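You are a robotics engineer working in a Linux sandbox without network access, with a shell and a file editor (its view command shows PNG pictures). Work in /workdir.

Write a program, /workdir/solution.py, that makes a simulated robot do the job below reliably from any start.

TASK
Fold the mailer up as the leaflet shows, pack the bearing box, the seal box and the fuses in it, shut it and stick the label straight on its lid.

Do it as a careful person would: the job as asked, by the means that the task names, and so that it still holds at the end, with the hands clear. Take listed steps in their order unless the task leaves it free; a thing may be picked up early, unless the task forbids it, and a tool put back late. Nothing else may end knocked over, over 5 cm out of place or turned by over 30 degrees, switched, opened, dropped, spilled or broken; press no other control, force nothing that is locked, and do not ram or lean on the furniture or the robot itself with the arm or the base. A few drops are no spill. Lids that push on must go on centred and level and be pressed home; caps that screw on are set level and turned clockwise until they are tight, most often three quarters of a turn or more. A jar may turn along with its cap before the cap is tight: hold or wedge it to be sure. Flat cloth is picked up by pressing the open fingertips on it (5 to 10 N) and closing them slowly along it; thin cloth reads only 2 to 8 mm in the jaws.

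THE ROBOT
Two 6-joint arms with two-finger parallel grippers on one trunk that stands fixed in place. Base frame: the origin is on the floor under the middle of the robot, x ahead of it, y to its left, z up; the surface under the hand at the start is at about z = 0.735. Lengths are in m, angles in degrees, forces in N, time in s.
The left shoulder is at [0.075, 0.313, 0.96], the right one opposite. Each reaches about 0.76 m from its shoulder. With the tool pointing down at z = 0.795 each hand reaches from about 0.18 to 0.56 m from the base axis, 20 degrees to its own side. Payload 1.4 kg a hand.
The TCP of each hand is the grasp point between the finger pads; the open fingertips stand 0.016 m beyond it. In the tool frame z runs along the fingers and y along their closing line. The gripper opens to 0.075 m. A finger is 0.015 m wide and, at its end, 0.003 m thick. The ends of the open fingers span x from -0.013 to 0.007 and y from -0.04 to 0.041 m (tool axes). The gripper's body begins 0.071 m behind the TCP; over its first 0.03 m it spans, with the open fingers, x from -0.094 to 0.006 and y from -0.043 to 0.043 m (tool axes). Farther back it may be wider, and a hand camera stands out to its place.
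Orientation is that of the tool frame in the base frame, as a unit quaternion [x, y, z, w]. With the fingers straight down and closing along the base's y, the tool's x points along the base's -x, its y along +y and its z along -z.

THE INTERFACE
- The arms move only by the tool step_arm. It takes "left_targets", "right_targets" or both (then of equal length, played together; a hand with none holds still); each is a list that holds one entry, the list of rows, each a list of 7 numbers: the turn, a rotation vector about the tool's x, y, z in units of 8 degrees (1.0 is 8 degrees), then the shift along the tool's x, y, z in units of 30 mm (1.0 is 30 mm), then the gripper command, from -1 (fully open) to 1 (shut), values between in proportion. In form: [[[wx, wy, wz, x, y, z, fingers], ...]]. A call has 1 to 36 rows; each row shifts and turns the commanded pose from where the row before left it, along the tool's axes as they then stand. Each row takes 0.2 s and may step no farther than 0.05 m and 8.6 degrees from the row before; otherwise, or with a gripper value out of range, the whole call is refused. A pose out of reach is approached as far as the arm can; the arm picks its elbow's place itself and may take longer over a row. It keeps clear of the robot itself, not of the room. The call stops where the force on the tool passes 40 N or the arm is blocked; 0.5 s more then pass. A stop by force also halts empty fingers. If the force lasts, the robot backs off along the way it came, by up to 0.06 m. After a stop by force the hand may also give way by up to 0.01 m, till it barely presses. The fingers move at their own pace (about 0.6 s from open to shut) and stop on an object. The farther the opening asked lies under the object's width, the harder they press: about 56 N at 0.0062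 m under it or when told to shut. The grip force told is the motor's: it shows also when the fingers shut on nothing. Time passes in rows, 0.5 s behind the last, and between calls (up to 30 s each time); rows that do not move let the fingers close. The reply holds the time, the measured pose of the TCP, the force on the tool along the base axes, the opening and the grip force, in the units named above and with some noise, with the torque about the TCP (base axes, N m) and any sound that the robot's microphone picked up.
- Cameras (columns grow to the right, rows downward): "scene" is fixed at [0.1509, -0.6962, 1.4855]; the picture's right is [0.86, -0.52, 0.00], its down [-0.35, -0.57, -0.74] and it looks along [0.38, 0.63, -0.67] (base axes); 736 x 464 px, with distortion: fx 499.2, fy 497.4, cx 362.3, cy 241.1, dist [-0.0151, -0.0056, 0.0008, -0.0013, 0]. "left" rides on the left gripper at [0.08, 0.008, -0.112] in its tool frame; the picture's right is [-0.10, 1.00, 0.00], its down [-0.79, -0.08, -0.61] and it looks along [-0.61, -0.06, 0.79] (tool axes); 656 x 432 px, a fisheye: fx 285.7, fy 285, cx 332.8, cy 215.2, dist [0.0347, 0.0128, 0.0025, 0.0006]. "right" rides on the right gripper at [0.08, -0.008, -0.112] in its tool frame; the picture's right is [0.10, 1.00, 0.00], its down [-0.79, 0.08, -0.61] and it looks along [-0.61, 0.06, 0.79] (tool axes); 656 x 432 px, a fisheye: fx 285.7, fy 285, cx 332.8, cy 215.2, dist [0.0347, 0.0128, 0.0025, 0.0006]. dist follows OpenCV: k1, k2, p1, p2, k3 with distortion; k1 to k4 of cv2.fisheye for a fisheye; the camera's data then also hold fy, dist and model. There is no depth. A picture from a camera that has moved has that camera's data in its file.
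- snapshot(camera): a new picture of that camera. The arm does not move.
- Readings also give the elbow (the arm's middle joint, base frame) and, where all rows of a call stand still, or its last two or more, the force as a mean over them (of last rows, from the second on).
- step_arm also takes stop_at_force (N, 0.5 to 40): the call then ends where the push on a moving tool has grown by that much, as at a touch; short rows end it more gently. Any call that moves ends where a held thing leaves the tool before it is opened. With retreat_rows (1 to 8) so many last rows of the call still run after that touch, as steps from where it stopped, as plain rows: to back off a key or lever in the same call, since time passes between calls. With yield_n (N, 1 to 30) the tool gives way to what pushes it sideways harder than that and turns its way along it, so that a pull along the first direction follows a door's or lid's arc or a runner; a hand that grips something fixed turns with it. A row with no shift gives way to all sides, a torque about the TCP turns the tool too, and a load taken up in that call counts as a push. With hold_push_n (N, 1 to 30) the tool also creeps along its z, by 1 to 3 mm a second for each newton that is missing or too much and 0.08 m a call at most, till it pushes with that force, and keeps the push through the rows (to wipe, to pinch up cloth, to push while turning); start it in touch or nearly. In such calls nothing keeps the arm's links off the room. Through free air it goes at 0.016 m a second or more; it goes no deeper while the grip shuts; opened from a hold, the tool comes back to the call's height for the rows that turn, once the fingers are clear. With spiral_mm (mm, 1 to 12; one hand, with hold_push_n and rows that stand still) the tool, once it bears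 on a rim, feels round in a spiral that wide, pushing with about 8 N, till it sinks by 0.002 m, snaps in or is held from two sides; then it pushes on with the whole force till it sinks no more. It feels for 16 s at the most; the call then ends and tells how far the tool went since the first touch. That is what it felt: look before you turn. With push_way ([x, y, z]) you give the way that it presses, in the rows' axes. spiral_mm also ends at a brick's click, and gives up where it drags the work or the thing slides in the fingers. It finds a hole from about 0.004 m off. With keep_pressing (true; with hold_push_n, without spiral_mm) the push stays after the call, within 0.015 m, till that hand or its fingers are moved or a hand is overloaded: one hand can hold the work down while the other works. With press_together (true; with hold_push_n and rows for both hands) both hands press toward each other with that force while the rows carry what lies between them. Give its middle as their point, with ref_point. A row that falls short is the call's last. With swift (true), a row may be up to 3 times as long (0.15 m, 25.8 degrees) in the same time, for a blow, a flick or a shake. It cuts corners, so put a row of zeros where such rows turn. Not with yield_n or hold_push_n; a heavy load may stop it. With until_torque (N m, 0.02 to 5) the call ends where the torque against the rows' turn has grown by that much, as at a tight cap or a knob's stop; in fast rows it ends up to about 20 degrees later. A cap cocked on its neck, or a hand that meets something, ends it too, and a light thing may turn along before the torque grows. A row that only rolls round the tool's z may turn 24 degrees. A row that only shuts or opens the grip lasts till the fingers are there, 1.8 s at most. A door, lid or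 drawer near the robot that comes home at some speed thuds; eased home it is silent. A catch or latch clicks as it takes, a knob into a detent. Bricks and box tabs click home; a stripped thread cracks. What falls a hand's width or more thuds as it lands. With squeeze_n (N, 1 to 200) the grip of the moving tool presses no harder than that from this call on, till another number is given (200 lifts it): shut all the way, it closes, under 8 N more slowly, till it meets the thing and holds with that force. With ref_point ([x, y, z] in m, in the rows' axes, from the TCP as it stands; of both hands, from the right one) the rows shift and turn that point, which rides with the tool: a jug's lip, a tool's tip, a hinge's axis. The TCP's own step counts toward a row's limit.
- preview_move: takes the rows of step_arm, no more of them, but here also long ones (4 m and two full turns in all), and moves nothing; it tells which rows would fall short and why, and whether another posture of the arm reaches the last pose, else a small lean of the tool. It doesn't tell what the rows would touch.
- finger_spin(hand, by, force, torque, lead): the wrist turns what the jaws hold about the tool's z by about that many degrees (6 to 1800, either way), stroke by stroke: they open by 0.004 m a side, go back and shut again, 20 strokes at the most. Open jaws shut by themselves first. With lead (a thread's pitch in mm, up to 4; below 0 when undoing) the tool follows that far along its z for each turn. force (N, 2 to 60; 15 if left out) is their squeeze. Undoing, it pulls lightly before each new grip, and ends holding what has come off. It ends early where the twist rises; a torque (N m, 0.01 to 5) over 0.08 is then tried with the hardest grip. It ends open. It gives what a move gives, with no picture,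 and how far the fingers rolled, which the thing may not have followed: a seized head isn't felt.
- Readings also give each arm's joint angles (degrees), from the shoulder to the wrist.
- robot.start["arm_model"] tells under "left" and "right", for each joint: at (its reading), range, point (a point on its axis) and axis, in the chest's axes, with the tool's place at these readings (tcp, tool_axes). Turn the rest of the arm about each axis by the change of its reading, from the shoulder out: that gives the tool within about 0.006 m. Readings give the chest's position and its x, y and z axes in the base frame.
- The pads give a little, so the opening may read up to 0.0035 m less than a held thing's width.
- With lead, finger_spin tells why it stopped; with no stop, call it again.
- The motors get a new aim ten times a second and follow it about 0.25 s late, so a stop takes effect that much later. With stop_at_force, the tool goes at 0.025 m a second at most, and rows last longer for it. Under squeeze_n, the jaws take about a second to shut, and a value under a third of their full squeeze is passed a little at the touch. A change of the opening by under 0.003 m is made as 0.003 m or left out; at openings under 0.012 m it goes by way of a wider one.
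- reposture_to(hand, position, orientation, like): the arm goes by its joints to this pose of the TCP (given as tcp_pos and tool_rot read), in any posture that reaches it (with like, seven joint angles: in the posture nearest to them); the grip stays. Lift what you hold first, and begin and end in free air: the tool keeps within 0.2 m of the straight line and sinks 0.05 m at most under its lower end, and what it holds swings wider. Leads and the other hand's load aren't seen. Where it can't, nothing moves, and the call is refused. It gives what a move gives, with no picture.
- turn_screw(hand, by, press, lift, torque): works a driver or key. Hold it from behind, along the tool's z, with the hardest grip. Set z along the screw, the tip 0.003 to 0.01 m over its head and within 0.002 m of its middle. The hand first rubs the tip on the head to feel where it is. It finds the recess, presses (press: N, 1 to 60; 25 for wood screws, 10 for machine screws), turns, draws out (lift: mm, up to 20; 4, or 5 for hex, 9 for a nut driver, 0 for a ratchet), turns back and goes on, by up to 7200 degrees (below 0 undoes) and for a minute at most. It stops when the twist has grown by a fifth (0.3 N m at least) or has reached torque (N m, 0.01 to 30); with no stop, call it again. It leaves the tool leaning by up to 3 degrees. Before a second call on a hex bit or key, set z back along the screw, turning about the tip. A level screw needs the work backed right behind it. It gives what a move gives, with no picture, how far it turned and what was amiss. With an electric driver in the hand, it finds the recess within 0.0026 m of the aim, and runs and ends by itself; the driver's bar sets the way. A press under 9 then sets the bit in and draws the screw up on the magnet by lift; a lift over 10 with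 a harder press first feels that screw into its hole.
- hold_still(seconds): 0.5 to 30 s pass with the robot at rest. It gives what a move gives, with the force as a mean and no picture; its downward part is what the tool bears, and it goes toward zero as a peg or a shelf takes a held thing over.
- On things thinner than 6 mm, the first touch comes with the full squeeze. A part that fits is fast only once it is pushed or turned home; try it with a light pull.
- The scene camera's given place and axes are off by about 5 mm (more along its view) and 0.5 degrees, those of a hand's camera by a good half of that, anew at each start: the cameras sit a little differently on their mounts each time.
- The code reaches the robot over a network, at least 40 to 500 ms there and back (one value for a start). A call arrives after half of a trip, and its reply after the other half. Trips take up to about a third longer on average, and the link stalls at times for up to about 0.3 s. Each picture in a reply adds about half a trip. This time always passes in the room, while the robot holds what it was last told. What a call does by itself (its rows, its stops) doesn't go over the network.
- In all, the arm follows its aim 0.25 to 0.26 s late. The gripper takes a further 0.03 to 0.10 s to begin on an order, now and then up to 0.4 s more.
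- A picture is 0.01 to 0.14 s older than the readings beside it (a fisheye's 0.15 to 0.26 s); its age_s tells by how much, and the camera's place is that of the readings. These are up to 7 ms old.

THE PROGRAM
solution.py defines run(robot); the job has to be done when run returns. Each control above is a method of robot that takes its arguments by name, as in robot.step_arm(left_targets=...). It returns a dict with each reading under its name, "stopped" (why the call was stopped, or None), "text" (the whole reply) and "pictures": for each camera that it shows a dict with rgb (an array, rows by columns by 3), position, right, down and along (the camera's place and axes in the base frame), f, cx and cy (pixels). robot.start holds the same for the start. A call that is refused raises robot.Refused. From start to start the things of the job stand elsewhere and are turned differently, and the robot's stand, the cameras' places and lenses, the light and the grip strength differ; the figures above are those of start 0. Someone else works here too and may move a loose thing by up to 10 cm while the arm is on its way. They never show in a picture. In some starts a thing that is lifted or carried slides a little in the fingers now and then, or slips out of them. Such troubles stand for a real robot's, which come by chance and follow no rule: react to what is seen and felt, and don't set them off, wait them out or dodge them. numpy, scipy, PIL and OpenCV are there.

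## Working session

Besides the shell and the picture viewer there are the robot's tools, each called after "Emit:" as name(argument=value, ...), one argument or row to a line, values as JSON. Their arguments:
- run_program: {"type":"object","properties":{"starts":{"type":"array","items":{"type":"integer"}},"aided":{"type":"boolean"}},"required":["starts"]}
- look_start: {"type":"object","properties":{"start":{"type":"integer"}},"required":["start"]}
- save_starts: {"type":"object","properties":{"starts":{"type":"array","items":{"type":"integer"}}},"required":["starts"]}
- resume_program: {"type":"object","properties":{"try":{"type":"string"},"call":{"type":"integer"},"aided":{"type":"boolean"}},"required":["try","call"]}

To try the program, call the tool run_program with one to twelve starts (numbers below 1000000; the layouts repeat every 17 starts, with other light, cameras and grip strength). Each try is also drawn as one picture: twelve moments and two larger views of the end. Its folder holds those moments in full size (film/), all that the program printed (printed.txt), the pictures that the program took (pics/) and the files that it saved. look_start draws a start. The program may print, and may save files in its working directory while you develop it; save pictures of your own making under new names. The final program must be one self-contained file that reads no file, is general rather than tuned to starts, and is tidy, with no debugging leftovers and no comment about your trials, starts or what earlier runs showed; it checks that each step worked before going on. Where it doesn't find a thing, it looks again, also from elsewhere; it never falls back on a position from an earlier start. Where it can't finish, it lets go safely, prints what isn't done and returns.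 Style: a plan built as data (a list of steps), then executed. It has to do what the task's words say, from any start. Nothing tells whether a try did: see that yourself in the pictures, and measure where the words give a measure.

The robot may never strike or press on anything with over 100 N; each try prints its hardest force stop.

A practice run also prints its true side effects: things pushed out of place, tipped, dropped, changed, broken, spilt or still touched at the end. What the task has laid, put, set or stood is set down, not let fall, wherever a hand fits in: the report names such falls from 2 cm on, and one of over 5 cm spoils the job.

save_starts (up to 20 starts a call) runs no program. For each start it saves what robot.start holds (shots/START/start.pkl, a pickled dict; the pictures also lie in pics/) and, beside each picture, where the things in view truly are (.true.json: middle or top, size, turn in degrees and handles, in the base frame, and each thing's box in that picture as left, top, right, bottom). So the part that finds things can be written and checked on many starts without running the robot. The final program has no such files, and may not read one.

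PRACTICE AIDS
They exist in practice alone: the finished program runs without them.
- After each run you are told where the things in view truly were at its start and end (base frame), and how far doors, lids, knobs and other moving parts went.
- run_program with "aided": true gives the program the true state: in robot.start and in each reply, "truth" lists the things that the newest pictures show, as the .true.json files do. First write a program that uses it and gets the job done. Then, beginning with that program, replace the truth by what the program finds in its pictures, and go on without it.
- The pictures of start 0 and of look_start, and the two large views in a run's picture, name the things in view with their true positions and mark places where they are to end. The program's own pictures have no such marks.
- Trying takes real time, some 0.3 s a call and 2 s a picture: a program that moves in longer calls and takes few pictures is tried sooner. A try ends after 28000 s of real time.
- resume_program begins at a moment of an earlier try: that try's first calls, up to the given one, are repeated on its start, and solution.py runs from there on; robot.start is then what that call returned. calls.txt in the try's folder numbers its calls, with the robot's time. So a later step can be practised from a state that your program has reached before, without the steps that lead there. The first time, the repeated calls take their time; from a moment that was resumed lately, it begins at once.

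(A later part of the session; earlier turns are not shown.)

```bash
cd /workdir && cat src/h_sight.py src/j_pack.py src/k_plan.py
```

```text
# ---------------------------------------------------------------- looking

Shot = namedtuple("Shot", "name data angles mount")
Sighting = namedtuple("Sighting", "shot picture place weights")
SCENE_SPREAD = np.r_[np.radians([0.5] * 3), 5, 5, 10]
CAMERA_PLACE = np.array([80, 0, -128])
ARM_UNREST = np.r_[np.radians([0.06] * 3), [0.4] * 3]


def shoot(bench, name, reply=None):
    data, hands = (reply or bench.robot.snapshot(camera=name))["pictures"][name], bench.hands
    if name not in HANDS:
        return Shot(name, data, None, given_camera(data))
    return Shot(name, data, hands.link_angles(name), inverse(hands.read_pose(name)) @ given_camera(data))


def true_camera(bench, shot):
    if shot.name not in HANDS:
        return shot.mount @ nudge(bench.scene_errors)
    arm = bench.hands.arms[shot.name]
    return arm.true_pose(shot.angles) @ shot.mount @ nudge(arm.errors[6:12])


def develop(bench, shot):
    hands = bench.hands
    balls = [arm_balls(hands.arms[hand], hands.link_angles(hand), hands.opening(hand)) for hand in HANDS]
    return Picture(shot.data, true_camera(bench, shot), np.vstack(balls))


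def sight_blank(bench, shot, guess, reach, turn):
    """Where the camera stood as seen from the flat blank, or None if the picture does not show the blank well."""
    picture = develop(bench, shot)
    blank = search_thing([picture], replace(guess, doubts=guess.doubts * 1e-4), reach, turn, margin=14)
    fit = fit_thing([picture], blank, 40, LOOSE_CAMERA)
    if fit.share < 0.8 or fit.count < 90:
        return None
    spread = 2 * np.linalg.inv(fit.certainty[-7:, -7:])[:6, :6] + np.diag(ARM_UNREST ** 2)
    return Sighting(shot, picture, inverse(blank.frame) @ fit.cameras[0], np.linalg.cholesky(np.linalg.inv(spread)).T)


def on_table(T):
    return pose(rot_z(heading(T)), [T[0, 3], T[1, 3], TABLE])


def varied_views(bench, hand, target, count):
    """Poses in which a hand sees the target, with postures as unlike as can be, in an order that is short to drive."""
    arm, obstacles, other, views = bench.hands.arms[hand], Obstacles(bench.solids()), bench.balls(OTHER[hand]), []
    for _ in range(1500):
        R = tool(hand, *bench.chance.uniform([-70, -10, -25], [150, 50, 45]))
        sight = bench.chance.uniform(220, 400) * unit(bench.chance.normal([-0.3, 0, 0.95], [0.08, 0.25, 0]))
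        T = pose(R, target - R @ (sight + CAMERA_PLACE))
        if len(views) < 50 and obstacles.gaps(hand_balls(T, 0)).min() > 30:
            q, miss = bench.posture(hand, T, margin=8)
            balls = arm_balls(arm, q, 0)
            if miss < 1 and obstacles.gaps(balls).min() > 30 and ball_gap(balls, other) > 60:
                views.append((T, q))
    postures = np.array([bench.hands.angles[hand]] + [q for _, q in views])
    chosen, tour = set(spread_out(postures, count + 1)), [0]
    while len(tour) < len(chosen):
        tour.append(min(chosen - set(tour), key=lambda i: np.linalg.norm(postures[i] - postures[tour[-1]])))
    return [views[i - 1][0] for i in tour[1:]]


def adjust_errors(bench, sightings):
    """Finds the errors of the arms and cameras and the blank's place; gives how badly each sighting agrees."""
    mean, spread = np.r_[ERROR_MEAN, ERROR_MEAN, np.zeros(9)], np.r_[ERROR_SPREAD, ERROR_SPREAD, SCENE_SPREAD, 20, 100, 100]
    guess, (left, right) = bench.mailer, bench.hands.arms.values()

    def misses(shares):
        left.errors, right.errors, bench.scene_errors, moved = np.split(mean + shares * spread, [18, 36, 42])
        bench.mailer = guess.changed(moved)
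        return np.array([s.weights @ six_of(inverse(bench.mailer.frame @ s.place) @ true_camera(bench, s.shot))
                         for s in sightings])

    best = least_squares(lambda shares: np.append(misses(shares), shares), np.zeros(len(mean)), ftol=1e-3).x
    return np.linalg.norm(misses(best), axis=1)


def calibrate(bench):
    """Finds the flat blank and uses it as the target by which the errors of both arms are measured."""
    sightings = []

    def sight(name):
        reach, turn = (110, 20) if sightings else (400, 180)
        sighting = sight_blank(bench, shoot(bench, name), bench.mailer, reach, turn)
        if sighting and not sightings:
            bench.mailer = Mailer(on_table(sighting.picture.camera @ inverse(sighting.place)))
        if sighting:
            sightings.append(sighting)

    rests = {hand: Aim(pose(tool(hand, out=15, back=5), carry(TABLE_MIDDLE, [-60, SIDE[hand] * 330, 230])), 0) for hand in HANDS}
    for hand in HANDS:
        bench.go(hand, rests[hand])
    for name in ("scene", *HANDS):
        sight(name)
    for hand in HANDS:
        for view in varied_views(bench, hand, carry(bench.mailer.frame, [50, 0, 0]), 8):
            bench.go(hand, Aim(view, 0))
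            bench.hands.wait(0.5)
            sight(hand)
        bench.go(hand, rests[hand])
    while all(sum(s.shot.name == hand for s in sightings) >= 7 for hand in HANDS):
        misses = adjust_errors(bench, sightings)
        if misses.max() < 6:
            for sighting in sightings:
                sighting.picture.camera = true_camera(bench, sighting.shot)
            bench.pictures = [sighting.picture for sighting in sightings]
            return
        del sightings[misses.argmax()]
    raise Trouble("the pictures do not agree on where the blank lies")


def take_pictures(bench, *names):
    bench.pictures = [develop(bench, shoot(bench, name)) for name in names]
    return bench.pictures


def pictures_from_elsewhere(bench, hands, target):
    pictures = []
    for hand in hands:
        for view in varied_views(bench, hand, target + [0, SIDE[hand] * 100 * (len(hands) - 1), 0], 4 // len(hands)):
            bench.go(hand, Aim(view, 0))
            bench.hands.wait(0.5)
            pictures += take_pictures(bench, hand)
        stand_by(bench, hand)
    return pictures + take_pictures(bench, "scene")


def nearer_hand(bench, thing):
    return "left" if thing.frame[1, 3] > bench.mailer.frame[1, 3] else "right"


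def spot_piece(pictures, guess, reach, turn, others=None):
    margin = np.clip(min(guess.size[1], 120) / 10, 6, 12)
    return fit_thing(pictures, search_thing(pictures, guess, reach, turn, margin), margin, others=others)


def find_piece(bench, guess, reach, turn, least=0.7):
    """Looks for a piece in the newest pictures and, failing that, from other places."""
    pictures = bench.pictures
    for hands in (None, HANDS, ["left"], ["right"]):
        if hands:
            aside = [0, sum(SIDE[hand] for hand in hands) * reach / 2, 0]
            pictures = pictures_from_elsewhere(bench, hands, guess.frame[:3, 3] + aside)
        fit = spot_piece(pictures, guess, reach, turn)
        if fit.share > least and fit.count > 35:
            bench.pieces[guess.name] = fit.thing
            return fit.thing
    raise Trouble(f"the {guess.name} is not to be found")


def find_label(bench):
    """The label's frame points from its free end to the feeder."""
    feeder = find_piece(bench, Piece(TABLE_MIDDLE, "feeder"), 560, 45, least=0.3)
    label = find_piece(bench, Piece(feeder.frame @ shift(0, 0, feeder.size[2]), "label"), 60, 90)
    if carry(inverse(label.frame), feeder.frame[:3, 3])[0] < 0:
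        bench.pieces["label"] = label.placed(label.frame @ pose(rot_z(180)))
    bench.label_lean = label_lean(bench)


def find_table_edge(pictures):
    grid = level_grid(TABLE_MIDDLE, 70, 5)[:70]
    seen = sum(picture.sample(picture.clear * (brown(picture) < 0.6), grid) for picture in pictures).sum(1)
    green = sum(picture.sample(picture.clear * (picture.green > -0.04) * (picture.light > -0.6) * (brown(picture) < 0.3), grid)
                for picture in pictures).sum(1)
    return grid[np.cumsum(green / (seen + 1) - 0.5).argmin(), 0, 0] + 3


def survey(bench):
    """Finds all the other things on the table."""
    pictures = bench.pictures
    items = [find_piece(bench, Piece(TABLE_MIDDLE @ shift(0, 0, 9), name), 560, 90) for name in ITEMS]
    find_piece(bench, Piece(on_table(items[1].frame), "board"), 130, 90, least=0.5)
    find_label(bench)
    find_piece(bench, Leaflet(TABLE_MIDDLE @ shift(320, 0, 0), "leaflet"), 260, 35, least=0.5)
    bench.table_edge, bench.unseen = find_table_edge(pictures), {}


def best_fold(pictures, mailer, crease):
    """The angle of a crease at which the edges of its panel show best."""
    paints = [mailer.paint(picture) for picture in pictures]

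    def support(angle):
        total = -0.02 * abs(angle - mailer.folds[crease])
        for picture, paint in zip(pictures, paints):
            edges = visible_edges(mailer.folded({crease: angle}), picture.camera[:3, 3],
                                  [name for name in PANELS if hangs_on(name, crease)])
            if len(edges.points):
                offsets, _, in_view = edge_offsets(picture, paint, picture.camera, edges, 3.5)
                total += in_view @ (np.isfinite(offsets) - np.where(edges.outline, 0.5, 0.4))
        return total

    return max(np.arange(-20.0, 125, 4), key=support)


def see_mailer(pictures, mailer, creases):
    mailer = fit_thing(pictures, mailer).thing
    for crease in creases:
        mailer = mailer.folded({crease: best_fold(pictures, mailer, crease)})
    return fit_thing(pictures, mailer, 12)


def stand_by(bench, hand):
    """Takes a hand to its side of the mailer, from where it sees the whole of it."""
    x, y = bench.mailer.frame[:2, 3]
    aim = Aim(pose(tool(hand, out=22, back=10), [np.clip(x - 25, 330, 380), y + SIDE[hand] * 265, TABLE + 175]), 0)
    if max(apart(aim.pose, bench.hands.aims[hand].pose)) > 20:
        bench.go(hand, aim)


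def inspect(bench, creases=()):
    """Stands back and finds the mailer and its folds; those named may be anywhere."""
    for hand in sorted(HANDS, key=lambda hand: -bench.hands.aims[hand].pose[2, 3]):
        stand_by(bench, hand)
    pictures = take_pictures(bench, "scene", *HANDS)
    for attempt in range(3):
        fits = [see_mailer(pictures, bench.mailer, creases)]
        if fits[0].share < 0.8:
            fits.append(see_mailer(pictures, search_thing(pictures, bench.mailer, 160, 45), creases))
        fit = max(fits, key=lambda fit: fit.share)
        if fit.share < 0.75:
            loose = [name for name, doubt in zip(CREASES, fit.thing.doubts[3:]) if doubt > 1]
            fit = max(fit, see_mailer(pictures, fit.thing, loose), key=lambda fit: fit.share)
        if fit.share > 0.7 - 0.1 * attempt and fit.count > 100:
            bench.mailer = fit.thing
            return
        pictures = pictures_from_elsewhere(bench, HANDS, bench.mailer.frame[:3, 3])
    raise Trouble("the mailer cannot be made out")


def arrive(bench, hand, aim):
    """Takes a hand close to the mailer and makes sure from there that the mailer is still in its place."""
    bench.go(hand, aim)
    bench.glance(hand)


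def see_closely(bench, hand, piece):
    fit = fit_thing(take_pictures(bench, hand), replace(piece, doubts=np.array([4.0, 5, 5])), 9, others=bench.mailer.solids())
    if fit.count < 0.55 * fit.expected or fit.count < 10:
        raise Trouble(f"the {piece.name} has moved")
    return fit.thing


def support_under(bench, frame):
    """The frame, set on whatever lies under it."""
    solids = bench.solids()
    under = Obstacles({name: solids[name] for name in ("table", "board", "base")})
    return shift(0, 0, 100 - under.hits(frame[:3, 3] + 100 * UP, -UP[None])[1][0]) @ frame


def find_item(bench, name):
    """Finds an item wherever it is and on whichever face it lies."""
    guess = bench.pieces.get(name, Piece(TABLE_MIDDLE @ shift(0, 150, 0), name))
    length, width, height = KINDS[name].size
    pictures, others = take_pictures(bench, "scene", *HANDS), bench.mailer.solids()
    for hands in (None, [nearer_hand(bench, guess)], HANDS):
        if hands:
            pictures = pictures_from_elsewhere(bench, hands, guess.frame[:3, 3])
        for reach in (24, 480):
            frame = support_under(bench, search_thing(pictures, guess, reach, 90, 6).frame)
            fit = max((spot_piece(pictures, Piece(frame, name, size), 18, 90, others)
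                       for size in {(length, width, height), (length, height, width), (width, height, length)}), key=lambda fit: fit.share)
            if fit.share > 0.65 and fit.count > 20:
                bench.pieces[name] = fit.thing
                return fit.thing
    raise Trouble(f"the {name} is not to be found")


# ---------------------------------------------------------------- packing

# Where each item goes with its long side across the box, and how the hand must lean to fit between wall and lid.
Berth = namedtuple("Berth", "u v back out")
BERTHS = {"bearing box": Berth(4, 39, 42, -9), "seal box": Berth(23, -27, 48, 3), "fuses": Berth(-21, -33, 27, 6)}
Hold = namedtuple("Hold", "hand pose width lean")


def best_hold(bench, item, lean, deviations, turns):
    """The easiest hold on an item at about this lean, or None."""
    obstacles, rated = Obstacles(bench.solids(item.name)), []
    for hand, turn, deviation in product(HANDS, turns, deviations):
        R = tool(hand, back=lean + deviation)
        hold = Hold(hand, pose(rot_z(turn)) @ pose(R, [7 * R[0, 2], 0, 3 + tip_drop(R)]), item.size[turn % 180 == 0], lean + deviation)
        aim = Aim(item.frame @ hold.pose, FULL_OPENING)
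        rating = min(bench.ease(hand, aim, obstacles), bench.ease(hand, aim.drawn_back(25).moved(30 * UP), obstacles), 9)
        if rating > 1:
            rated.append((rating - 0.4 * abs(deviation) - 0.5 * (hand == "right"), hold))
    return max(rated, key=lambda pair: pair[0], default=(0, None))[1]


def pick_up(bench, item, hold):
    hand, hands = hold.hand, bench.hands
    bench.go(hand, Aim(item.frame @ hold.pose, FULL_OPENING).drawn_back(25).moved(30 * UP))
    aim = Aim(see_closely(bench, hand, item).frame @ hold.pose, FULL_OPENING)
    bench.lead(hand, aim.drawn_back(15).moved(18 * UP), aim, aim)
    bench.lead(hand, aim.opened(hold.width - 10), *[aim.opened(0)] * 3, pace=8, squeeze=30)
    if abs(hands.opening(hand) - hold.width) > 6:
        raise Trouble(f"the {item.name} does not sit in the jaws")
    radius = min(item.size) / 2
    corners = np.array(list(product((-1, 1), repeat=3))) * (np.divide(item.size, 2) - 0.6 * radius) + item.size[2] / 2 * UP
    hands.arms[hand].load = np.column_stack([carry(inverse(hold.pose), corners), np.full(8, radius)])
    del bench.pieces[item.name]
    bench.lead(hand, aim.opened(0).moved(15 * UP), aim.opened(0).drawn_back(15).moved(30 * UP))


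def set_down(bench, item, hold, R, point, entry):
    """Lowers an item from the entry to a point of its support, with the hand turned as R, and lets go of it there."""
    hand, turn = hold.hand, R @ hold.pose[:3, :3].T
    centre = pose(turn, point + np.abs(turn[2]) @ item.size / 2 * UP)
    aim = Aim(centre @ shift(0, 0, -item.size[2] / 2) @ hold.pose, 0)
    bench.go(hand, aim.moved(entry))
    weight = bench.hands.state(hand).force
    if abs(bench.hands.opening(hand) - hold.width) > 6:
        raise Trouble(f"the {item.name} has slipped out")
    bench.hands.arms[hand].load = NO_BALLS
    bench.pieces[item.name] = item.placed(pose(rot_z(heading(centre)), point))
    bench.lead(hand, aim.moved(entry).pushing(weight), aim.moved(0.4 * entry * [0.6, 0.6, 1]).pushing(weight), aim.pushing(weight), aim)
    opened = aim.opened(min(hold.width + 7, FULL_OPENING))
    bench.lead(hand, aim.opened(hold.width - 8), pace=60)
    bench.lead(hand, *[opened] * 3, opened.moved(0.4 * entry * [0.6, 0.2, 1]), opened.moved(entry))


def bring_nearer(bench, item):
    """Moves an item that cannot be taken as its berth needs to a free place where it can."""
    hold = best_hold(bench, item, 30, range(-30, 27, 4), (0, 90, 180, 270))
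    if not hold:
        raise Trouble(f"no hand can take the {item.name}")
    obstacles, side = Obstacles(bench.solids(item.name, "table")), SIDE[hold.hand]
    places = np.array([(x, side * y, TABLE, 55) for x in range(430, 520, 20) for y in range(140, 460, 20)])
    place = max(places, key=lambda ball: min(obstacles.gaps(ball[None]).min(), 20) - 0.02 * np.hypot(ball[0] - 470, abs(ball[1]) - 280))
    pick_up(bench, item, hold)
    set_down(bench, item, hold, tool(hold.hand, back=min(hold.lean, 44)), place[:3], 40 * UP)


def berth_in(frame, name):
    """How the hand is turned at an item's berth, the middle of the berth, and the step from there to its entry."""
    u, v, back, out = BERTHS[name]
    return frame[:3, :3] @ rot_x(-out) @ rot_y(-back) @ DOWN, carry(frame, [u, v, CARD]), frame[:3, :3] @ [-11 - 0.4 * u, -0.3 * v, 72]


def reach_berth(bench, name):
    R, point, entry = berth_in(bench.mailer.frame, name)
    bench.lead("left", Aim(pose(R, point + entry + [-10, 0, 25]), 60), Aim(pose(R, point + 10 * UP), 60))


def pack(bench, name):
    item = find_item(bench, name)
    hold = best_hold(bench, item, BERTHS[name].back, (0, -5, 5, -10, 10), (90, 270) if item.size[0] > item.size[1] else (0, 90, 180, 270))
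    if not hold:
        return bring_nearer(bench, item)
    pick_up(bench, item, hold)
    bench.glance("scene", OTHER[hold.hand])
    set_down(bench, item, hold, *berth_in(bench.mailer.frame, name))


def is_packed(bench, name):
    u, v, _ = carry(inverse(bench.mailer.frame), find_item(bench, name).frame[:3, 3])
    if abs(u) < 42 and abs(v) < 70:
        del bench.pieces[name]
    return name not in bench.pieces


# ---------------------------------------------------------------- labelling

LABEL_PLACE = shift(-1, -20, 60)


def label_lean(bench):
    """How the right hand is turned to the label so that it reaches it well."""
    obstacles, frame = Obstacles(ROBOT_SOLIDS), bench.pieces["label"].frame

    def rating(lean):
        aim = aim_in(frame, tool("right", -90, *lean), [-28, 0, 3], 30)
        return (min(9, *(bench.ease("right", a, obstacles) for a in (aim, aim.drawn_back(30), aim.moved(80 * UP))))
                - 0.15 * np.hypot(0.5 * (lean[0] - 15), lean[1] - 50))

    return tool("right", -90, *max(product(range(0, 31, 5), range(38, 58, 2)), key=rating))


def peel_label(bench):
    """Takes the label by its free end and peels it off upward."""
    def at(x, z, opening=0):
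        return aim_in(bench.pieces["label"].frame, bench.label_lean, [x, 0, z], opening)

    bench.go("right", at(-28, 3, 30).drawn_back(30))
    bench.pieces["label"] = see_closely(bench, "right", bench.pieces["label"])
    bench.lead("right", at(-28, 3, 30).drawn_back(22), at(-28, 2, 30), pace=4)
    bench.lead("right", *[at(-27, 7)] * 4, at(-21, 23), at(-14, 45), at(-14, 80), pace=3, squeeze=200)


def lay_label(bench):
    """Lays the label on the lid, where the other hand holds it while the jaws come off its glue."""
    def at(x, z, opening=0):
        return aim_in(bench.mailer.frame @ LABEL_PLACE, bench.label_lean, [x, 0, z], opening)

    bench.go("right", at(-12, 85))
    bench.glance("scene", *HANDS)
    bench.lead("right", at(-12, 70), at(-12, 44), at(-21, 23), at(-26, 10), pace=3)
    hold_down(bench, "left", carry(LABEL_PLACE, [13, 0, 1]), 15, out=45)
    bench.lead("right", *[at(-26, 12, 16)] * 5, at(-75, 12, 16), at(-70, 50, 24), pace=3)
    lift_off(bench, "left")


def stick_label(bench):
    peel_label(bench)
    lay_label(bench)


def smooth_label(bench):
    frame, R, way = bench.mailer.frame @ LABEL_PLACE, tool("right", back=5), []
    for x in (-8, -20, -33, 5, 19, 33):
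        spot = aim_in(frame, R, [x, 0, 0], 26)
        way += [spot.moved(20 * UP), spot, *[spot.pushing(-9 * UP)] * 2, spot, spot.moved(20 * UP)]
    arrive(bench, "right", way[0])
    bench.lead("right", *way)


def is_labelled(bench):
    place = bench.mailer.frame @ LABEL_PLACE
    fit = spot_piece(bench.pictures, Piece(place, "label"), 50, 30)
    return fit.share > 0.6 and abs(heading(inverse(place) @ fit.thing.frame)) < 6


# ---------------------------------------------------------------- the plan

@dataclass
class Step:
    """An action, the folds that it must leave as (least, most) degrees, and any further check."""
    name: str
    action: partial
    folds: dict = field(default_factory=dict)
    check: partial = None
    tries: int = 4
    rehearsal: partial = None
    place: tuple = (370, -65)

    def is_done(self, bench):
        return (all(low <= bench.mailer.folds[name] <= high for name, (low, high) in self.folds.items())
                and (self.check is None or self.check(bench)))


def locked(side):
    return {f"{side} outer wall": (80, 100), f"{side} wall top": (60, 120), f"{side} inner wall": (70, 120)}


BoxStep = partial(Step, place=(400, -50))
LIFTED, SQUARE = (11, 110), (68, 110)
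PLAN = [
    Step("lift the front wall", partial(pinch_up, hand="right", crease="front wall", along=-45, width=58.2,
                                        lean={"yaw": 90}, press=24, squeeze=16), {"front wall": LIFTED}, tries=6),
    Step("fold the front wall up", sweep_front_wall, {"front wall": SQUARE}),
    Step("lift the right back ear", partial(pinch_up, hand="right", crease="right back ear", along=82, width=52.75,
                                            lean={"back": 8}, press=16, squeeze=9), {"right back ear": LIFTED}, tries=6),
    Step("fold the right back ear in", fold_right_back_ear, {"right back ear": SQUARE}),
    Step("fold the left back ear in", fold_left_back_ear, {"back wall": LIFTED, "left back ear": SQUARE}),
    Step("fold the back wall up", crease_back_wall, {"back wall": (31, 110)}),
    *(Step(f"fold the {side} front ear in", partial(fold_front_ear, hand=side), {side + " front ear": SQUARE}) for side in HANDS),
    *(Step(f"crease the {side} side", partial(crease_side, hand=side), {side + " outer wall": LIFTED}) for side in HANDS[::-1]),
    Step("lock the left side wall", roll_left_side, locked("left")),
    Step("lock the right side wall", roll_right_side, locked("right")),
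    *(BoxStep("pack the " + name, partial(pack, name=name), check=partial(is_packed, name=name), tries=6,
           rehearsal=partial(reach_berth, name=name)) for name in ITEMS),
    *(BoxStep(f"fold the {side} lid wing", partial(fold_wing, hand=side), {side + " lid wing": (87, 120)}) for side in HANDS[::-1]),
    BoxStep("fold the tuck flap", fold_tuck_flap, {"tuck flap": (42, 110)}),
    BoxStep("tuck the lid in", tuck_lid_in, {"lid": (62, 100), "tuck flap": (80, 130)}),
    BoxStep("press the lid home", press_lid, {"lid": (87, 100)}),
    BoxStep("lay the label on the lid", stick_label, check=is_labelled, rehearsal=lay_label),
    BoxStep("press the label on", smooth_label, {"lid": (87, 100)}, is_labelled),
]


def back_off(bench):
    """Takes all push off the hands, opens them and draws them back."""
    hands = bench.hands
    for hand in HANDS:
        with suppress(Trouble):
            now = hands.state(hand).pushing(NO_FORCE)
            hands.arms[hand].load = NO_BALLS
            if Obstacles(bench.solids()).gaps(hand_balls(now.pose, now.opening)).min() < 25:
                opened = now.opened(min(now.opening + 16, FULL_OPENING))
                bench.lead(hand, now, opened, opened, opened.drawn_back(40).moved(10 * UP))


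def carry_out(bench, step):
    for _ in range(step.tries):
        try:
            make_room(bench, step.rehearsal or step.action, step.place)
            step.action(bench)
        except Trouble as trouble:
            print(f"{step.name}: {trouble}")
            back_off(bench)
        inspect(bench, step.folds)
        if step.is_done(bench):
            return
    raise Trouble(f"it did not work in {step.tries} tries")


def run(robot):
    bench, left = Bench(robot), list(PLAN)
    try:
        calibrate(bench)
        survey(bench)
        while left:
            carry_out(bench, left[0])
            del left[0]
    except Trouble as trouble:
        back_off(bench)
        print(f"Stopped, because {trouble}. Not done: {'; '.join(step.name for step in left)}.")
```

```bash
cd /workdir && cat mk.py dev/harness.py lg && ls runs | tail -5 && ./lg 056 1 | cut -c1-230 | head -60
```

```text
# mk.py [final] [last=N] [run step]: builds solution.py (with harness unless final); prints the call to resume from
import sys,glob,pickle,base64
A=sys.argv[1:]; s=''.join(open(f).read() for f in sorted(glob.glob('/workdir/src/*.py')))
if 'final' not in A:
    s+=open('/workdir/dev/harness.py').read()+''.join(f'\nLAST={a[5:]}' for a in A if a.startswith('last=')); A=[a for a in A if '=' not in a]
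    if A:
        d=glob.glob(f'/workdir/runs/{A[0]}*')[0]; S=pickle.load(open(d+'/rec.pkl','rb'))['states'][int(A[1]) if len(A)<3 else A[2]]
        s+=f'\nFIRST={A[1]}\nSTATE={base64.b64encode(pickle.dumps(S))!r}\n'; print(d.split('/')[-1],S['call'])
open('/workdir/solution.py','w').write(s+'\n'*('final' not in sys.argv)); compile(s,'s','exec')


# ======== dev harness (never part of the final file)
import pickle, time, traceback, builtins, base64
np.set_printoptions(precision=1,suppress=True,linewidth=200)
LOG=open('log.txt','w'); REC=dict(states={},pics=[],looks=[],calls=[])
def print(*a): builtins.print(*a,file=LOG); LOG.flush()
def short(n): return ''.join(w[0] for w in n.split())
def iv(v): return ','.join('%.0f'%(x+0.001) for x in v).replace('-0,','0,')
class Spy:
    def __init__(s,robot): s.robot=robot; s.start=robot.start; s.Refused=robot.Refused; s.calls=0; s.th={}; s.seen={}; s.note(robot.start); s.time=0
    def note(s,r):
        for t in r.get('truth',[]): s.th[t['name']]=t; s.seen[t['name']]=s.calls
    def fresh(s,n=0): return {k:t for k,t in s.th.items() if s.seen[k]>=s.calls-n}
    def __getattr__(s,name):
        def call(**kw):
            s.calls+=1; r=getattr(s.robot,name)(**kw); s.note(r)
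            if name!='snapshot':
                s.time=r.get('time',0)
                for l in r['text'].split('\n'):
                    if not l.startswith(('time','left_','right_','chest','left joints','right joints','left force','right force','stops so far')): print(f' >>[{s.calls}]',l[:130].replace('; the commanded pose is now the measured one',''))
            return r
        return call
def true_frame(t,a=90): return pose(rot_z(t['yaw']+a),1000*np.array(t['centre']))
def versus(b,n,tol=4):
    th=b.robot.fresh(n); o=''
    if 'mailer' in th:
        D=inverse(b.mailer.frame)@true_frame(th['mailer']); e=[*D[:2,3],heading(D)]
        if max(abs(e[0]),abs(e[1]),2*abs(e[2]))>tol*0.7 or th['mailer']['tilt']>1: o+=f" M{iv(e)}"+f" t{th['mailer']['tilt']}"*(th['mailer']['tilt']>1)
    return o+''.join(f" {short(k[7:])}={t['now']:.0f}({b.mailer.folds[k[7:]]:.0f})" for k,t in th.items() if 'now' in t and k[7:] in CREASES and abs(t['now']-b.mailer.folds[k[7:]])>tol)
def plain(t): return type(t).__name__,{k:v for k,v in vars(t).items() if k!='panels'}
def state_of(b): return dict(errors={h:a.errors for h,a in b.hands.arms.items()},mailer=plain(b.mailer),pieces={n:plain(p) for n,p in b.pieces.items()},call=b.robot.calls,
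    hands={k:getattr(b.hands,k).copy() for k in ('command','angles','heading')},aims={h:tuple(a) for h,a in b.hands.aims.items()},
    rest={k:v for k,v in vars(b).items() if k not in ('robot','hands','mailer','pieces','pictures','chance')})
def restore(b,S):
    mk=lambda p:globals()[p[0]](**p[1])
    for h in HANDS: b.hands.arms[h].errors=S['errors'][h]; b.hands.take_readings(h)
    b.mailer=mk(S['mailer']); b.pieces={n:mk(p) for n,p in S['pieces'].items()}; vars(b).update(S['rest'])
def wrap(name,after,owner=None):
    f=getattr(owner,name) if owner else globals()[name]
    def g(*a,**k):
        before=state_of(B) if name in LOOKS else None
        try: r=f(*a,**k)
        except Trouble as e: r=e
        if before: REC['looks'].append(dict(before,name=name,args=[x for x in a[1:] if isinstance(x,(str,dict,list))],end=B.robot.calls,truth=B.robot.fresh(B.robot.calls-before['call']-1)))
        after(r,*a,**k)
        if isinstance(r,Trouble): raise r
        return r
    setattr(owner,name,g) if owner else globals().update({name:g})
LOOKS=('inspect','glance','find_item','see_closely','is_labelled')
def said(tag,n):
    def after(r,*a,**k):
        o=versus(B,n)
        if o or isinstance(r,Trouble): print(f'  {tag}[{B.robot.calls}]{o}')
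    return after
def piece_vs(p):
    t=B.robot.th.get(p.name)
    if not t: return ' ?'
    D=inverse(p.frame)@true_frame(t,0); e=[*D[:2,3],D[2,3]-p.size[2]/2,(heading(D)+45)%90-45]
    return f' {short(p.name)}:{iv(e)}'+f" t{t['tilt']}"*(t['tilt']>3) if max(map(abs,e))>2.5 or t['tilt']>3 else ''
def saw(r,*a,**k):
    o=' FAIL' if isinstance(r,Trouble) else piece_vs(r)
    if o: print(f'  saw[{B.robot.calls}]{o}')
def played(r,H,tracks,**k):
    M=inverse(B.mailer.frame); o=f'    [{B.robot.calls}]'
    for h in tracks:
        n=H.state(h); o+=f" {h[0]}{iv(carry(M,n.point))} d{iv(M[:3,:3]@(n.point-H.aims[h].point))} F{iv(M[:3,:3]@n.force)} w{n.opening:.1f}"
    th=B.robot.fresh(); f=[x.name for x in traceback.extract_stack() if x.name not in ('g','played','move','lead','swing','braced')][-1]
    print(o,f+versus(B,0))
def hook():
    wrap('inspect',said('insp',2)); wrap('glance',said('glance',0),Bench); wrap('find_item',saw); wrap('see_closely',saw); wrap('play',played,Hands)
    wrap('develop',lambda p,b,shot:REC['pics'].append(dict(call=b.robot.calls,name=shot.name,camera=p.camera,angles=shot.angles,mount=shot.mount,balls=np.float32(np.vstack([arm_balls(b.hands.arms[h],b.hands.link_angles(h),b.hands.opening(h)) for h in HANDS])))))
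def where(b,n):
    t=b.robot.th.get(n); m=b.robot.th.get('mailer')
    if not t or not m: return ''
    D=inverse(true_frame(m))@true_frame(t); return f" {short(n)}@{iv([*D[:3,3],(heading(D)+90)%180-90])} t{t['tilt']}"
def run(robot):
    global B; B=b=Bench(Spy(robot)); hook(); k=first=globals().get('FIRST',0)
    try:
        if 'STATE' in globals(): restore(b,pickle.loads(base64.b64decode(STATE)))
        else:
            calibrate(b); o=versus(b,99,1); survey(b); print(f'# survey[{b.robot.calls}]{o} edge {b.table_edge:.0f}'+''.join(piece_vs(p) for n,p in b.pieces.items() if n in (*ITEMS,'label')))
        for k,step in list(enumerate(PLAN))[first:globals().get('LAST',99)+1]:
            REC['states'][k]=state_of(b); print(f'-{k}')
            carry_out(b,step); th=b.robot.th
            print(f"#{k}[{b.robot.calls}] @{iv([*b.mailer.frame[:2,3],heading(b.mailer.frame)])}",*[f"{short(n)}={th.get('mailer '+n,{}).get('now',-99):.0f}" for n in step.folds],''.join(where(b,n) for n in (*ITEMS,'label') if n in step.name))
        k='all'
    except Trouble as e: print('# STOPPED',e)
    except Exception: print('# CRASH',traceback.format_exc()[-700:])
    REC['states']['end']=state_of(b); pickle.dump(REC,open('rec.pkl','wb')); builtins.print('reached',k,'cpu %.0f'%time.process_time())
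#!/bin/bash
# lg run [step]: summary of a run's log, or the full log of a step
f=$(ls -d /workdir/runs/$1*)/log.txt
if [ -z "$2" ]; then echo "== $(basename $(dirname $f))"; grep -v '^    \|^-' $f | tr '\n' ' ' | tr -s ' ' | cut -c1-${W:-3000}; echo; else sed -n "/^-$2\$/,/^#/p" $f | cut -c3-${W:-200}; fi
052_start0
053_start0
054_start0
055_start0
056_start0

  [69] l13,39,26 d1,-1,2 F0,0,-1 w0.0 go M-3,1,0
  [70] l10,38,3 d-2,-2,-1 F0,0,-20 w0.0 hold_down M-3,1,0
  [71] r-117,-45,43 d1,0,1 F0,0,-1 w40.0 go M-3,1,0
glance[72] M-3,0,0
  [73] r-111,-46,15 d0,-1,-0 F0,0,-1 w40.0 sweep_front_wall M-3,0,0
  [74] r-105,-46,28 d-2,-1,1 F5,1,-1 w40.3 l8,39,2 d-4,-1,-1 F-2,1,-19 w0.0 sweep_front_wall fw=33(18)
  [75] r-99,-47,42 d-13,-2,-4 F4,0,0 w40.3 l9,39,3 d-3,0,-1 F-1,1,-19 w0.0 sweep_front_wall fw=44(18)
  [76] r-81,-48,54 d-23,-3,-1 F6,1,-5 w40.3 l10,38,3 d-2,-2,-1 F-1,1,-19 w0.0 sweep_front_wall fw=65(18)
  [77] r2,-43,52 d34,2,3 F2,1,-3 w40.0 l10,38,3 d-2,-2,-0 F-2,1,-19 w0.0 sweep_front_wall fw=61(18)
  [78] r-3,-47,36 d16,-2,-2 F0,0,-1 w40.0 l10,38,3 d-2,-2,-0 F-1,1,-19 w0.0 sweep_front_wall fw=61(18)
  [79] r-9,-47,27 d2,-2,-0 F0,0,-0 w40.0 l10,38,3 d-2,-1,-0 F0,0,-20 w0.0 sweep_front_wall fw=61(18)
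  [80] r-9,-47,27 d2,-2,-0 F0,0,-0 w40.0 l11,38,4 d-1,-1,-0 F0,0,-19 w0.0 sweep_front_wall fw=61(18)
  [82] r-69,-43,85 d-1,2,2 F0,0,-1 w40.0 l11,38,3 d-1,-1,-0 F0,0,-19 w0.0 sweep_front_wall fw=61(18)
  [83] l11,39,42 d-1,-1,-2 F0,0,-1 w0.0 lift_off fw=61(78) rfe=0(-12) lfe=0(-12)
  [84] r-13,-263,174 d2,2,-1 F0,0,0 w0.0 go fw=61(78) lfe=0(-12)
  [85] l-36,265,175 d-1,1,-0 F0,0,-0 w0.0 go rfe=0(-12) lfe=0(-12)
  [89] l11,40,24 d-1,0,0 F0,0,1 w0.0 go
  [90] l8,38,4 d-4,-2,-0 F0,1,-18 w0.0 hold_down
  [91] r-120,-42,41 d-2,3,-1 F1,0,-3 w40.0 go
  [93] r-84,-45,48 d-2,0,-1 F1,0,-2 w40.0 sweep_front_wall
  [94] r-17,-40,66 d41,5,12 F1,2,-3 w40.0 l8,38,3 d-5,-1,-1 F-2,1,-19 w0.0 sweep_front_wall
  [95] r-26,-44,48 d6,1,-1 F0,0,1 w40.0 l9,38,3 d-4,-1,-1 F0,1,-19 w0.0 sweep_front_wall
  [96] r-14,-44,37 d5,1,-1 F0,0,-1 w40.0 l9,38,3 d-4,-1,-1 F0,1,-19 w0.0 sweep_front_wall
  [97] r-9,-45,25 d3,0,-2 F0,0,1 w40.0 l9,37,3 d-4,-2,-0 F0,1,-19 w0.0 sweep_front_wall
  [98] r-9,-45,25 d3,0,-2 F0,0,1 w40.0 l9,37,3 d-4,-2,-0 F0,1,-19 w0.0 sweep_front_wall
  [100] r-67,-44,84 d0,1,0 F0,0,-1 w40.0 l9,38,3 d-3,-1,-0 F0,1,-19 w0.0 sweep_front_wall
  [101] l9,38,43 d-4,-1,-1 F0,0,0 w0.0 lift_off fw=61(78) rfe=0(-12) lfe=0(-12)
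  [102] r-19,-263,173 d0,2,-2 F0,-1,1 w0.0 go fw=61(78) lfe=0(-12)
  [103] l-31,264,175 d0,0,-0 F0,0,-1 w0.0 go rfe=0(-12) lfe=0(-12)
insp[106] rwt=-0(-6) riw=-0(7)
  [107] l10,40,26 d-2,0,2 F0,1,1 w0.0 go
  [108] l8,39,3 d-4,-1,-1 F0,1,-19 w0.0 hold_down
  [109] r-116,-44,40 d2,1,-1 F0,0,-1 w40.0 go rwt=-0(-6)
glance[110] rwt=-0(-6)
  [111] r-84,-45,48 d-2,0,-0 F1,1,-3 w40.0 sweep_front_wall rwt=-0(-6)
  [112] r-16,-39,65 d42,6,11 F1,1,-2 w40.0 l6,37,3 d-6,-2,-1 F-2,1,-18 w0.0 sweep_front_wall rwt=-0(-6)
  [113] r-26,-44,48 d7,1,-0 F0,0,-0 w40.0 l8,38,3 d-4,-1,-1 F0,1,-19 w0.0 sweep_front_wall rwt=-0(-6)
  [114] r-15,-45,37 d4,0,-1 F0,0,1 w40.0 l8,38,3 d-4,-2,-0 F0,1,-19 w0.0 sweep_front_wall rwt=-0(-6)
  [115] r-8,-45,25 d4,0,-2 F0,0,-0 w40.0 l8,38,3 d-4,-1,-0 F0,1,-19 w0.0 sweep_front_wall rwt=-0(-6)
  [116] r-8,-45,25 d4,0,-2 F0,0,-0 w40.0 l8,38,3 d-4,-1,-0 F0,1,-19 w0.0 sweep_front_wall rwt=-0(-6)
  [118] r-67,-44,83 d0,1,-0 F0,0,-1 w40.0 l7,37,3 d-5,-2,-0 F0,1,-19 w0.0 sweep_front_wall rwt=-0(-6)
  [119] l6,38,41 d-6,-2,-3 F1,1,1 w0.0 lift_off fw=61(78) rfe=0(-12) rwt=-0(-6) lfe=-0(-12)
  [120] r-16,-266,176 d3,-1,1 F0,1,-4 w0.0 go fw=61(78) lfe=-0(-12)
  [121] l-35,265,175 d-4,0,0 F0,0,0 w0.0 go rfe=0(-12) rwt=-0(-6) riw=-0(7) lfe=-0(-12)
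insp[124] rwt=-0(-6) riw=-0(7)
  [125] l13,38,25 d1,-2,1 F0,0,-0 w0.0 go
  [126] l10,39,3 d-2,-1,-1 F0,0,-19 w0.0 hold_down
  [127] r-117,-45,40 d0,0,-2 F0,0,-1 w40.0 go rwt=-0(-6)
glance[128] rwt=-0(-6)
  [129] r-84,-44,48 d-2,1,-1 F1,0,-1 w40.0 sweep_front_wall rwt=-0(-6)
  [130] r-24,-36,66 d34,9,11 F2,0,-3 w40.0 l7,37,3 d-4,-3,-1 F-2,1,-18 w0.0 sweep_front_wall fw=66(61) rwt=-0(-6)
  [131] r-21,-44,48 d11,1,-1 F0,0,1 w40.0 l7,38,3 d-4,-2,-0 F0,1,-18 w0.0 sweep_front_wall rwt=-0(-6)
  [132] r-14,-45,37 d5,0,-1 F0,0,-1 w40.0 l7,37,3 d-5,-3,-1 F0,1,-19 w0.0 sweep_front_wall rwt=-0(-6)
  [133] r-10,-45,25 d2,0,-2 F0,-1,2 w40.0 l8,38,4 d-3,-2,-0 F0,1,-19 w0.0 sweep_front_wall rwt=-0(-6)
  [134] r-10,-45,25 d2,0,-2 F0,-1,2 w40.0 l8,38,4 d-3,-2,-0 F0,1,-19 w0.0 sweep_front_wall rwt=-0(-6)
  [136] r-71,-42,81 d-3,3,-2 F0,-1,4 w40.0 l8,38,4 d-3,-2,-0 F0,1,-19 w0.0 sweep_front_wall rwt=-0(-6)
  [137] l8,39,43 d-3,-1,-1 F0,0,-0 w0.0 lift_off M-4,1,1 fw=61(78) rfe=0(-12) rwt=-0(-6) lfe=-0(-12)
  [138] r-19,-262,175 d-2,4,-0 F0,-1,2 w0.0 go M-4,1,1 fw=61(78) lfe=-0(-12)
  [139] l-33,263,174 d-1,-1,-1 F0,0,0 w0.0 go M-4,1,1 rfe=0(-12) rwt=-0(-6) riw=-0(7) lfe=-0(-12)
```

```bash
cd /workdir && cat dev/e9.py && cat dev/sub.py && sed -n 1,60p dev/zoom.py
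```

```text
def front(b):
    H=b.hands; h='right'; o='left'; W='front wall'; V=-45
    pinch(b,h,W,V,58.2,tool(h,yaw=90),44); b.expect({W:20}); b.snap(h)
    Rof=lambda a:tool(h,yaw=90,out=np.interp(a,[30,90],[15,30]),back=np.interp(a,[40,100],[12,0]))
    H.move(**{h:b.aim(Rof(20),[-120,V,40],40,pad=np.sign(-Rof(0)[0,1]))})
    hold(b,o,u=12,v=40,out=25,back=-5,N=24)
    at,T=sweep(b,h,W,V,58.2,Rof,[20,35,60,90,120,140,155,155],T=5,w=40)
    b.snap('scene',sync=False); H.wait(4); b.show('waited',h,o)
    braced(b,h,[at(140,T*.7),at(120,T*.4),at(100,0),at(80,0),at(80,0).moved([0,0,30])],8); b.expect({W:92}); unhold(b,o); b.snap()
def back(b):
    H=b.hands; h='right'; o='left'; W='back wall'; s=SIDE[h]
    park(b,o)
    for k in range(3):
        if b.mailer.folds[W]<24: pinch(b,h,W,s*103,56,tool(h,yaw=90),50,S=18); b.expect({W:25}); b.snap(h,'scene')
    R=tool(o,yaw=90,out=25); p=np.array([0,-s*188,3+low(R)]); b.go(o,b.aim(R,p+20*UP,70)); H.move(pace=4,**{o:[b.aim(R,p,70),b.aim(R,p-3*UP,70),b.aim(R,p,70,[0,0,-24])]})
    A=Arc(b,W,s*131)
    def at(a,T,off=1.5):
        R=tool(h,yaw=np.interp(a,[25,90,150],[-50,0,45]),out=np.interp(a,[25,90,150],[58,55,45]),back=5); x=A.aim(R,a,128,off,0,0,T)
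        return x._replace(pose=x.pose@shift(-6,0,20)).moved(A.dirs(a)[1]*min(0,-20*x.pose[:3,2]@A.dirs(a)[1]))
    a0=b.mailer.folds[W]; b.go(h,at(a0,0,8).moved(-35*at(a0,0).pose[:3,2])); H.move(pace=6,**{h:at(a0,0,8)}); T=2; last=a0; out='back'
    for a in (45,65,90,115,135,150,150):
        braced(b,h,[at(x,T) for x in np.linspace(last,a,5)[1:]],7); last=a; n=H.state(h); d=n.point-H.aims[h].point; e,t=A.dirs(a)
        T=np.clip(n.force@t,1,6); out+=f' |{a}: t{d@t:.0f} r{d@e:.0f} v{d[1]:.0f} T{n.force@t:.1f} '+b.angles(b.robot.last)
    b.show(out,o); b.snap('scene',sync=False); H.wait(4)
    braced(b,h,[at(140,T*.8),at(130,T*.6),at(120,T*.4),at(110,T*.2),at(100,0),at(90,0),at(78,0),at(78,0).moved([0,s*40,20])],10); b.expect({W:90}); unhold(b,o); b.snap()
def exp(b):
    front(b); back(b); b.hands.wait(30); b.snap(); b.show('end')
def sub(p,*pairs):
    import glob
    p=glob.glob('/workdir/src/'+p+'*')[0] if '/' not in p else '/workdir/'+p; s=open(p).read()
    for a,b in zip(pairs[::2],pairs[1::2]):
        assert a in s,a; s=s.replace(a,b)
    open(p,'w').write(s)
def redef(p,name,text):
    """replace a top-level def/class"""
    import glob,re
    p=glob.glob('/workdir/src/'+p+'*')[0]; s=open(p).read()
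    m=re.search(r'^(def|class) '+name+r'\b.*?(?=\n\n\n|\n*\Z)',s,re.S|re.M); assert m,name
    open(p,'w').write(s[:m.start()]+text.strip('\n')+s[m.end():] if text else s[:m.start()].rstrip('\n')+s[m.end():])
# zoom.py run x y z half(mm) n cams : crops round a 3D point in the last n pictures of each camera
import sys; sys.path.insert(0,'/workdir/dev')
from util import *
run=sys.argv[1]; P=np.array([float(x) for x in sys.argv[2:5]])/1000; half=float(sys.argv[5])/1000; n=int(sys.argv[6]); rows=[]; W=min(380,1500//n)
for c in sys.argv[7:]:
    row=[]
    for f in sorted(glob.glob(f'/workdir/runs/{run}*/pics/*_{c}.png'),key=lambda f:int(f.split('/')[-1].split('_')[0]))[-n:]:
        p=loadpic(f); u=project(p,P); s=int(2*half*p['f']/np.linalg.norm(P-p['position']))
        t=cv2.resize(cv2.getRectSubPix(p['rgb'][:,:,::-1].copy(),(s,s),tuple(np.clip(u,0,[655,431]).astype(float))),(W,W),interpolation=cv2.INTER_CUBIC); cv2.putText(t,f.split('/')[-1][:-4],(3,14),0,0.5,(0,255,255)); row.append(t)
    rows.append(np.hstack(row+[np.zeros_like(row[0])]*(n-len(row))))
cv2.imwrite('/workdir/tmp/m.png',np.vstack(rows))
```

```bash
cd /workdir && grep -n -A22 "^def sweep" dev/prim.py | cut -c1-330; tail -c 1500 runs/026*/printed.txt
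```

```text
36:def sweep(b,h,name,along,L,Rof,angles,T=2,most=20,depth=8,w=45):
37-    """pad behind the edge"""
38-    H=b.hands; A=Arc(b,name,along); o='sweep'; last=angles[0]; M=b.mailer.frame[:3,:3]; pad=np.sign((M@Rof(last))[:,1]@A.dirs(0)[0])
39-    def padangle(a): n=-pad*(M@Rof(a))[:,1]; e,t=A.dirs(0); return np.degrees(np.arctan2(-n@e,n@t))
40-    def by(a): return depth*A.dirs(max(a,padangle(a)))[0]-[0,0,low(Rof(a))]
41-    def at(a,T,r=L): return A.aim(Rof(a),a,r,1.5,w,(T+1.5)*np.tan(np.radians(max(0,padangle(a)-a-30))) if T else 0,T,pad).moved(-by(a))
42-    H.move(pace=5,**{h:[at(last,0,L+depth),at(last,0,L+1)]})
43-    for a in angles[1:]:
44-        braced(b,h,[at(x,T) for x in np.linspace(last,a,2+int(abs(a-last)/5))[(last!=angles[0]):]]); last=a
45-        m=A.read(H.state(h),1.5,by=by(a)); o+=f' |{a:.0f}:'+'%.0f r%.0f R%.0f T%.1f'%m+(' (%.0f)'%b.robot.last['mailer '+name]['now'] if 'mailer '+name in b.robot.last else ''); T=np.clip(m[3],1,most)
46-    b.show(o); return at,T
47-def pinch(b,h,name,along,L,R0,top,S=16,N=24,gap=6,d=7,under=2):
48-    H=b.hands; A=Arc(b,name,along); pad=-np.sign(R0[:,1]@A.out); ax=crease_line(name)[1]; w0=min(75,L+d+gap); L=L*cosd(b.mailer.folds[name])
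49-    def at(a,w,cmd,N,dd=2,z=0,k=1):
50-        R=rot(ax*np.radians(a-3.5))@R0; c=min(a/3,18)
51-        x=b.aim(R,A.p-dd*A.out+[0,0,1.5+low(R)+z],w,N*(A.out*sind(c)-UP*cosd(c)),pad)
52-        return x._replace(opening=cmd,pad=k*pad*w/cmd)
53-    def rd():
54-        n=H.state(h); R=b.mailer.frame[:3,:3].T@n.pose[:3,:3]; p=carry(inverse(b.mailer.frame),n._replace(pad=pad).point)-A.p
55-        return ' |%.0f d%.1f z%.1f w%.1f N%.0f g%.0f'%(np.degrees(rotvec(R@R0.T)@ax),-p@A.out,p[2]-1.5,n.opening,-n.force[2],H.reply[h+'_gripper_force'])
56-    b.go(h,at(0,w0,w0,0,d,z=35))
57-    H.move(pace=6,**{h:[at(0,w0,w0,0,d,6),at(0,w0,w0,0,d,3),at(0,w0,w0,0,d),at(0,w0,w0,0,d,-3),at(0,w0,w0,10,d,k=0.5)]}); o='pinch '+name
58-    H.move(squeeze=4,**{h:[at(0,L+d,L-5,10,d,k=0.5)]*3}); o+=rd(); c=L-11
[6] pinch front wall |-3 d-8.6 z0.4 w50.8 N25 g12 ( M[-2 0 2] 0 t0) |41 d-5.6 z4.8 w50.4 N19 g16 (fw=43 M[-2 0 1] 0 t0) |40 d-5.6 z4.8 w50.4 N19 g16 (fw=43 M[-2 0 1] 0 t0) fw=43 M[-2 0 1] 0 t0
[8] snap fw=16 M[ 1 -2  2] -1 t0
[19] sweep |35:36 r59 R3 T3.4 (34) |60:56 r59 R-2 T5.1 (54) |90:98 r60 R-4 T3.0 (98) |120:121 r61 R1 T3.6 (119) |140:139 r62 R1 T4.6 (136) |155:146 r62 R3 T9.4 (143) |155:148 r63 R2 T12.8 (145) fw=145 lfe=-24 rfe=-24 M[0 0 1] 1 t0
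[20] snap fw=146 lfe=-24 rfe=-24 M[0 0 1] 1 t0
[21] waited r[-11 -37 34] d[1 8 7] F[4.5 -0.4 -11.7] l[7 40 1] d[-5 0 -3] F[-1.9 1.2 -22.5] fw=147 lfe=-28 rfe=-28 M[0 0 1] 1 t0
[26] snap fw=75 lfe=-12 rfe=-12 M[0 0 2] 1 t0
   >> stopped in row 9 (right hand): the held thing left the tool; the commanded pose is now the measured one
TROUBLE stopped in row 9 (right hand): the held thing left the tool; the commanded pose is now the measured one
[32] stop l[-19 232 148] d[0 0 0] F[0.2 -0.6 -0.3] r[82 -105 23] d[0 0 0] F[0.7 -0.1 -0.9] bw=17 fw=75 lfe=-12 rfe=-12 M[4 0 18] 0 t17
[35] snap bw=17 fw=75 rfe=-12 M[ 4  0 18] 0 t17
```

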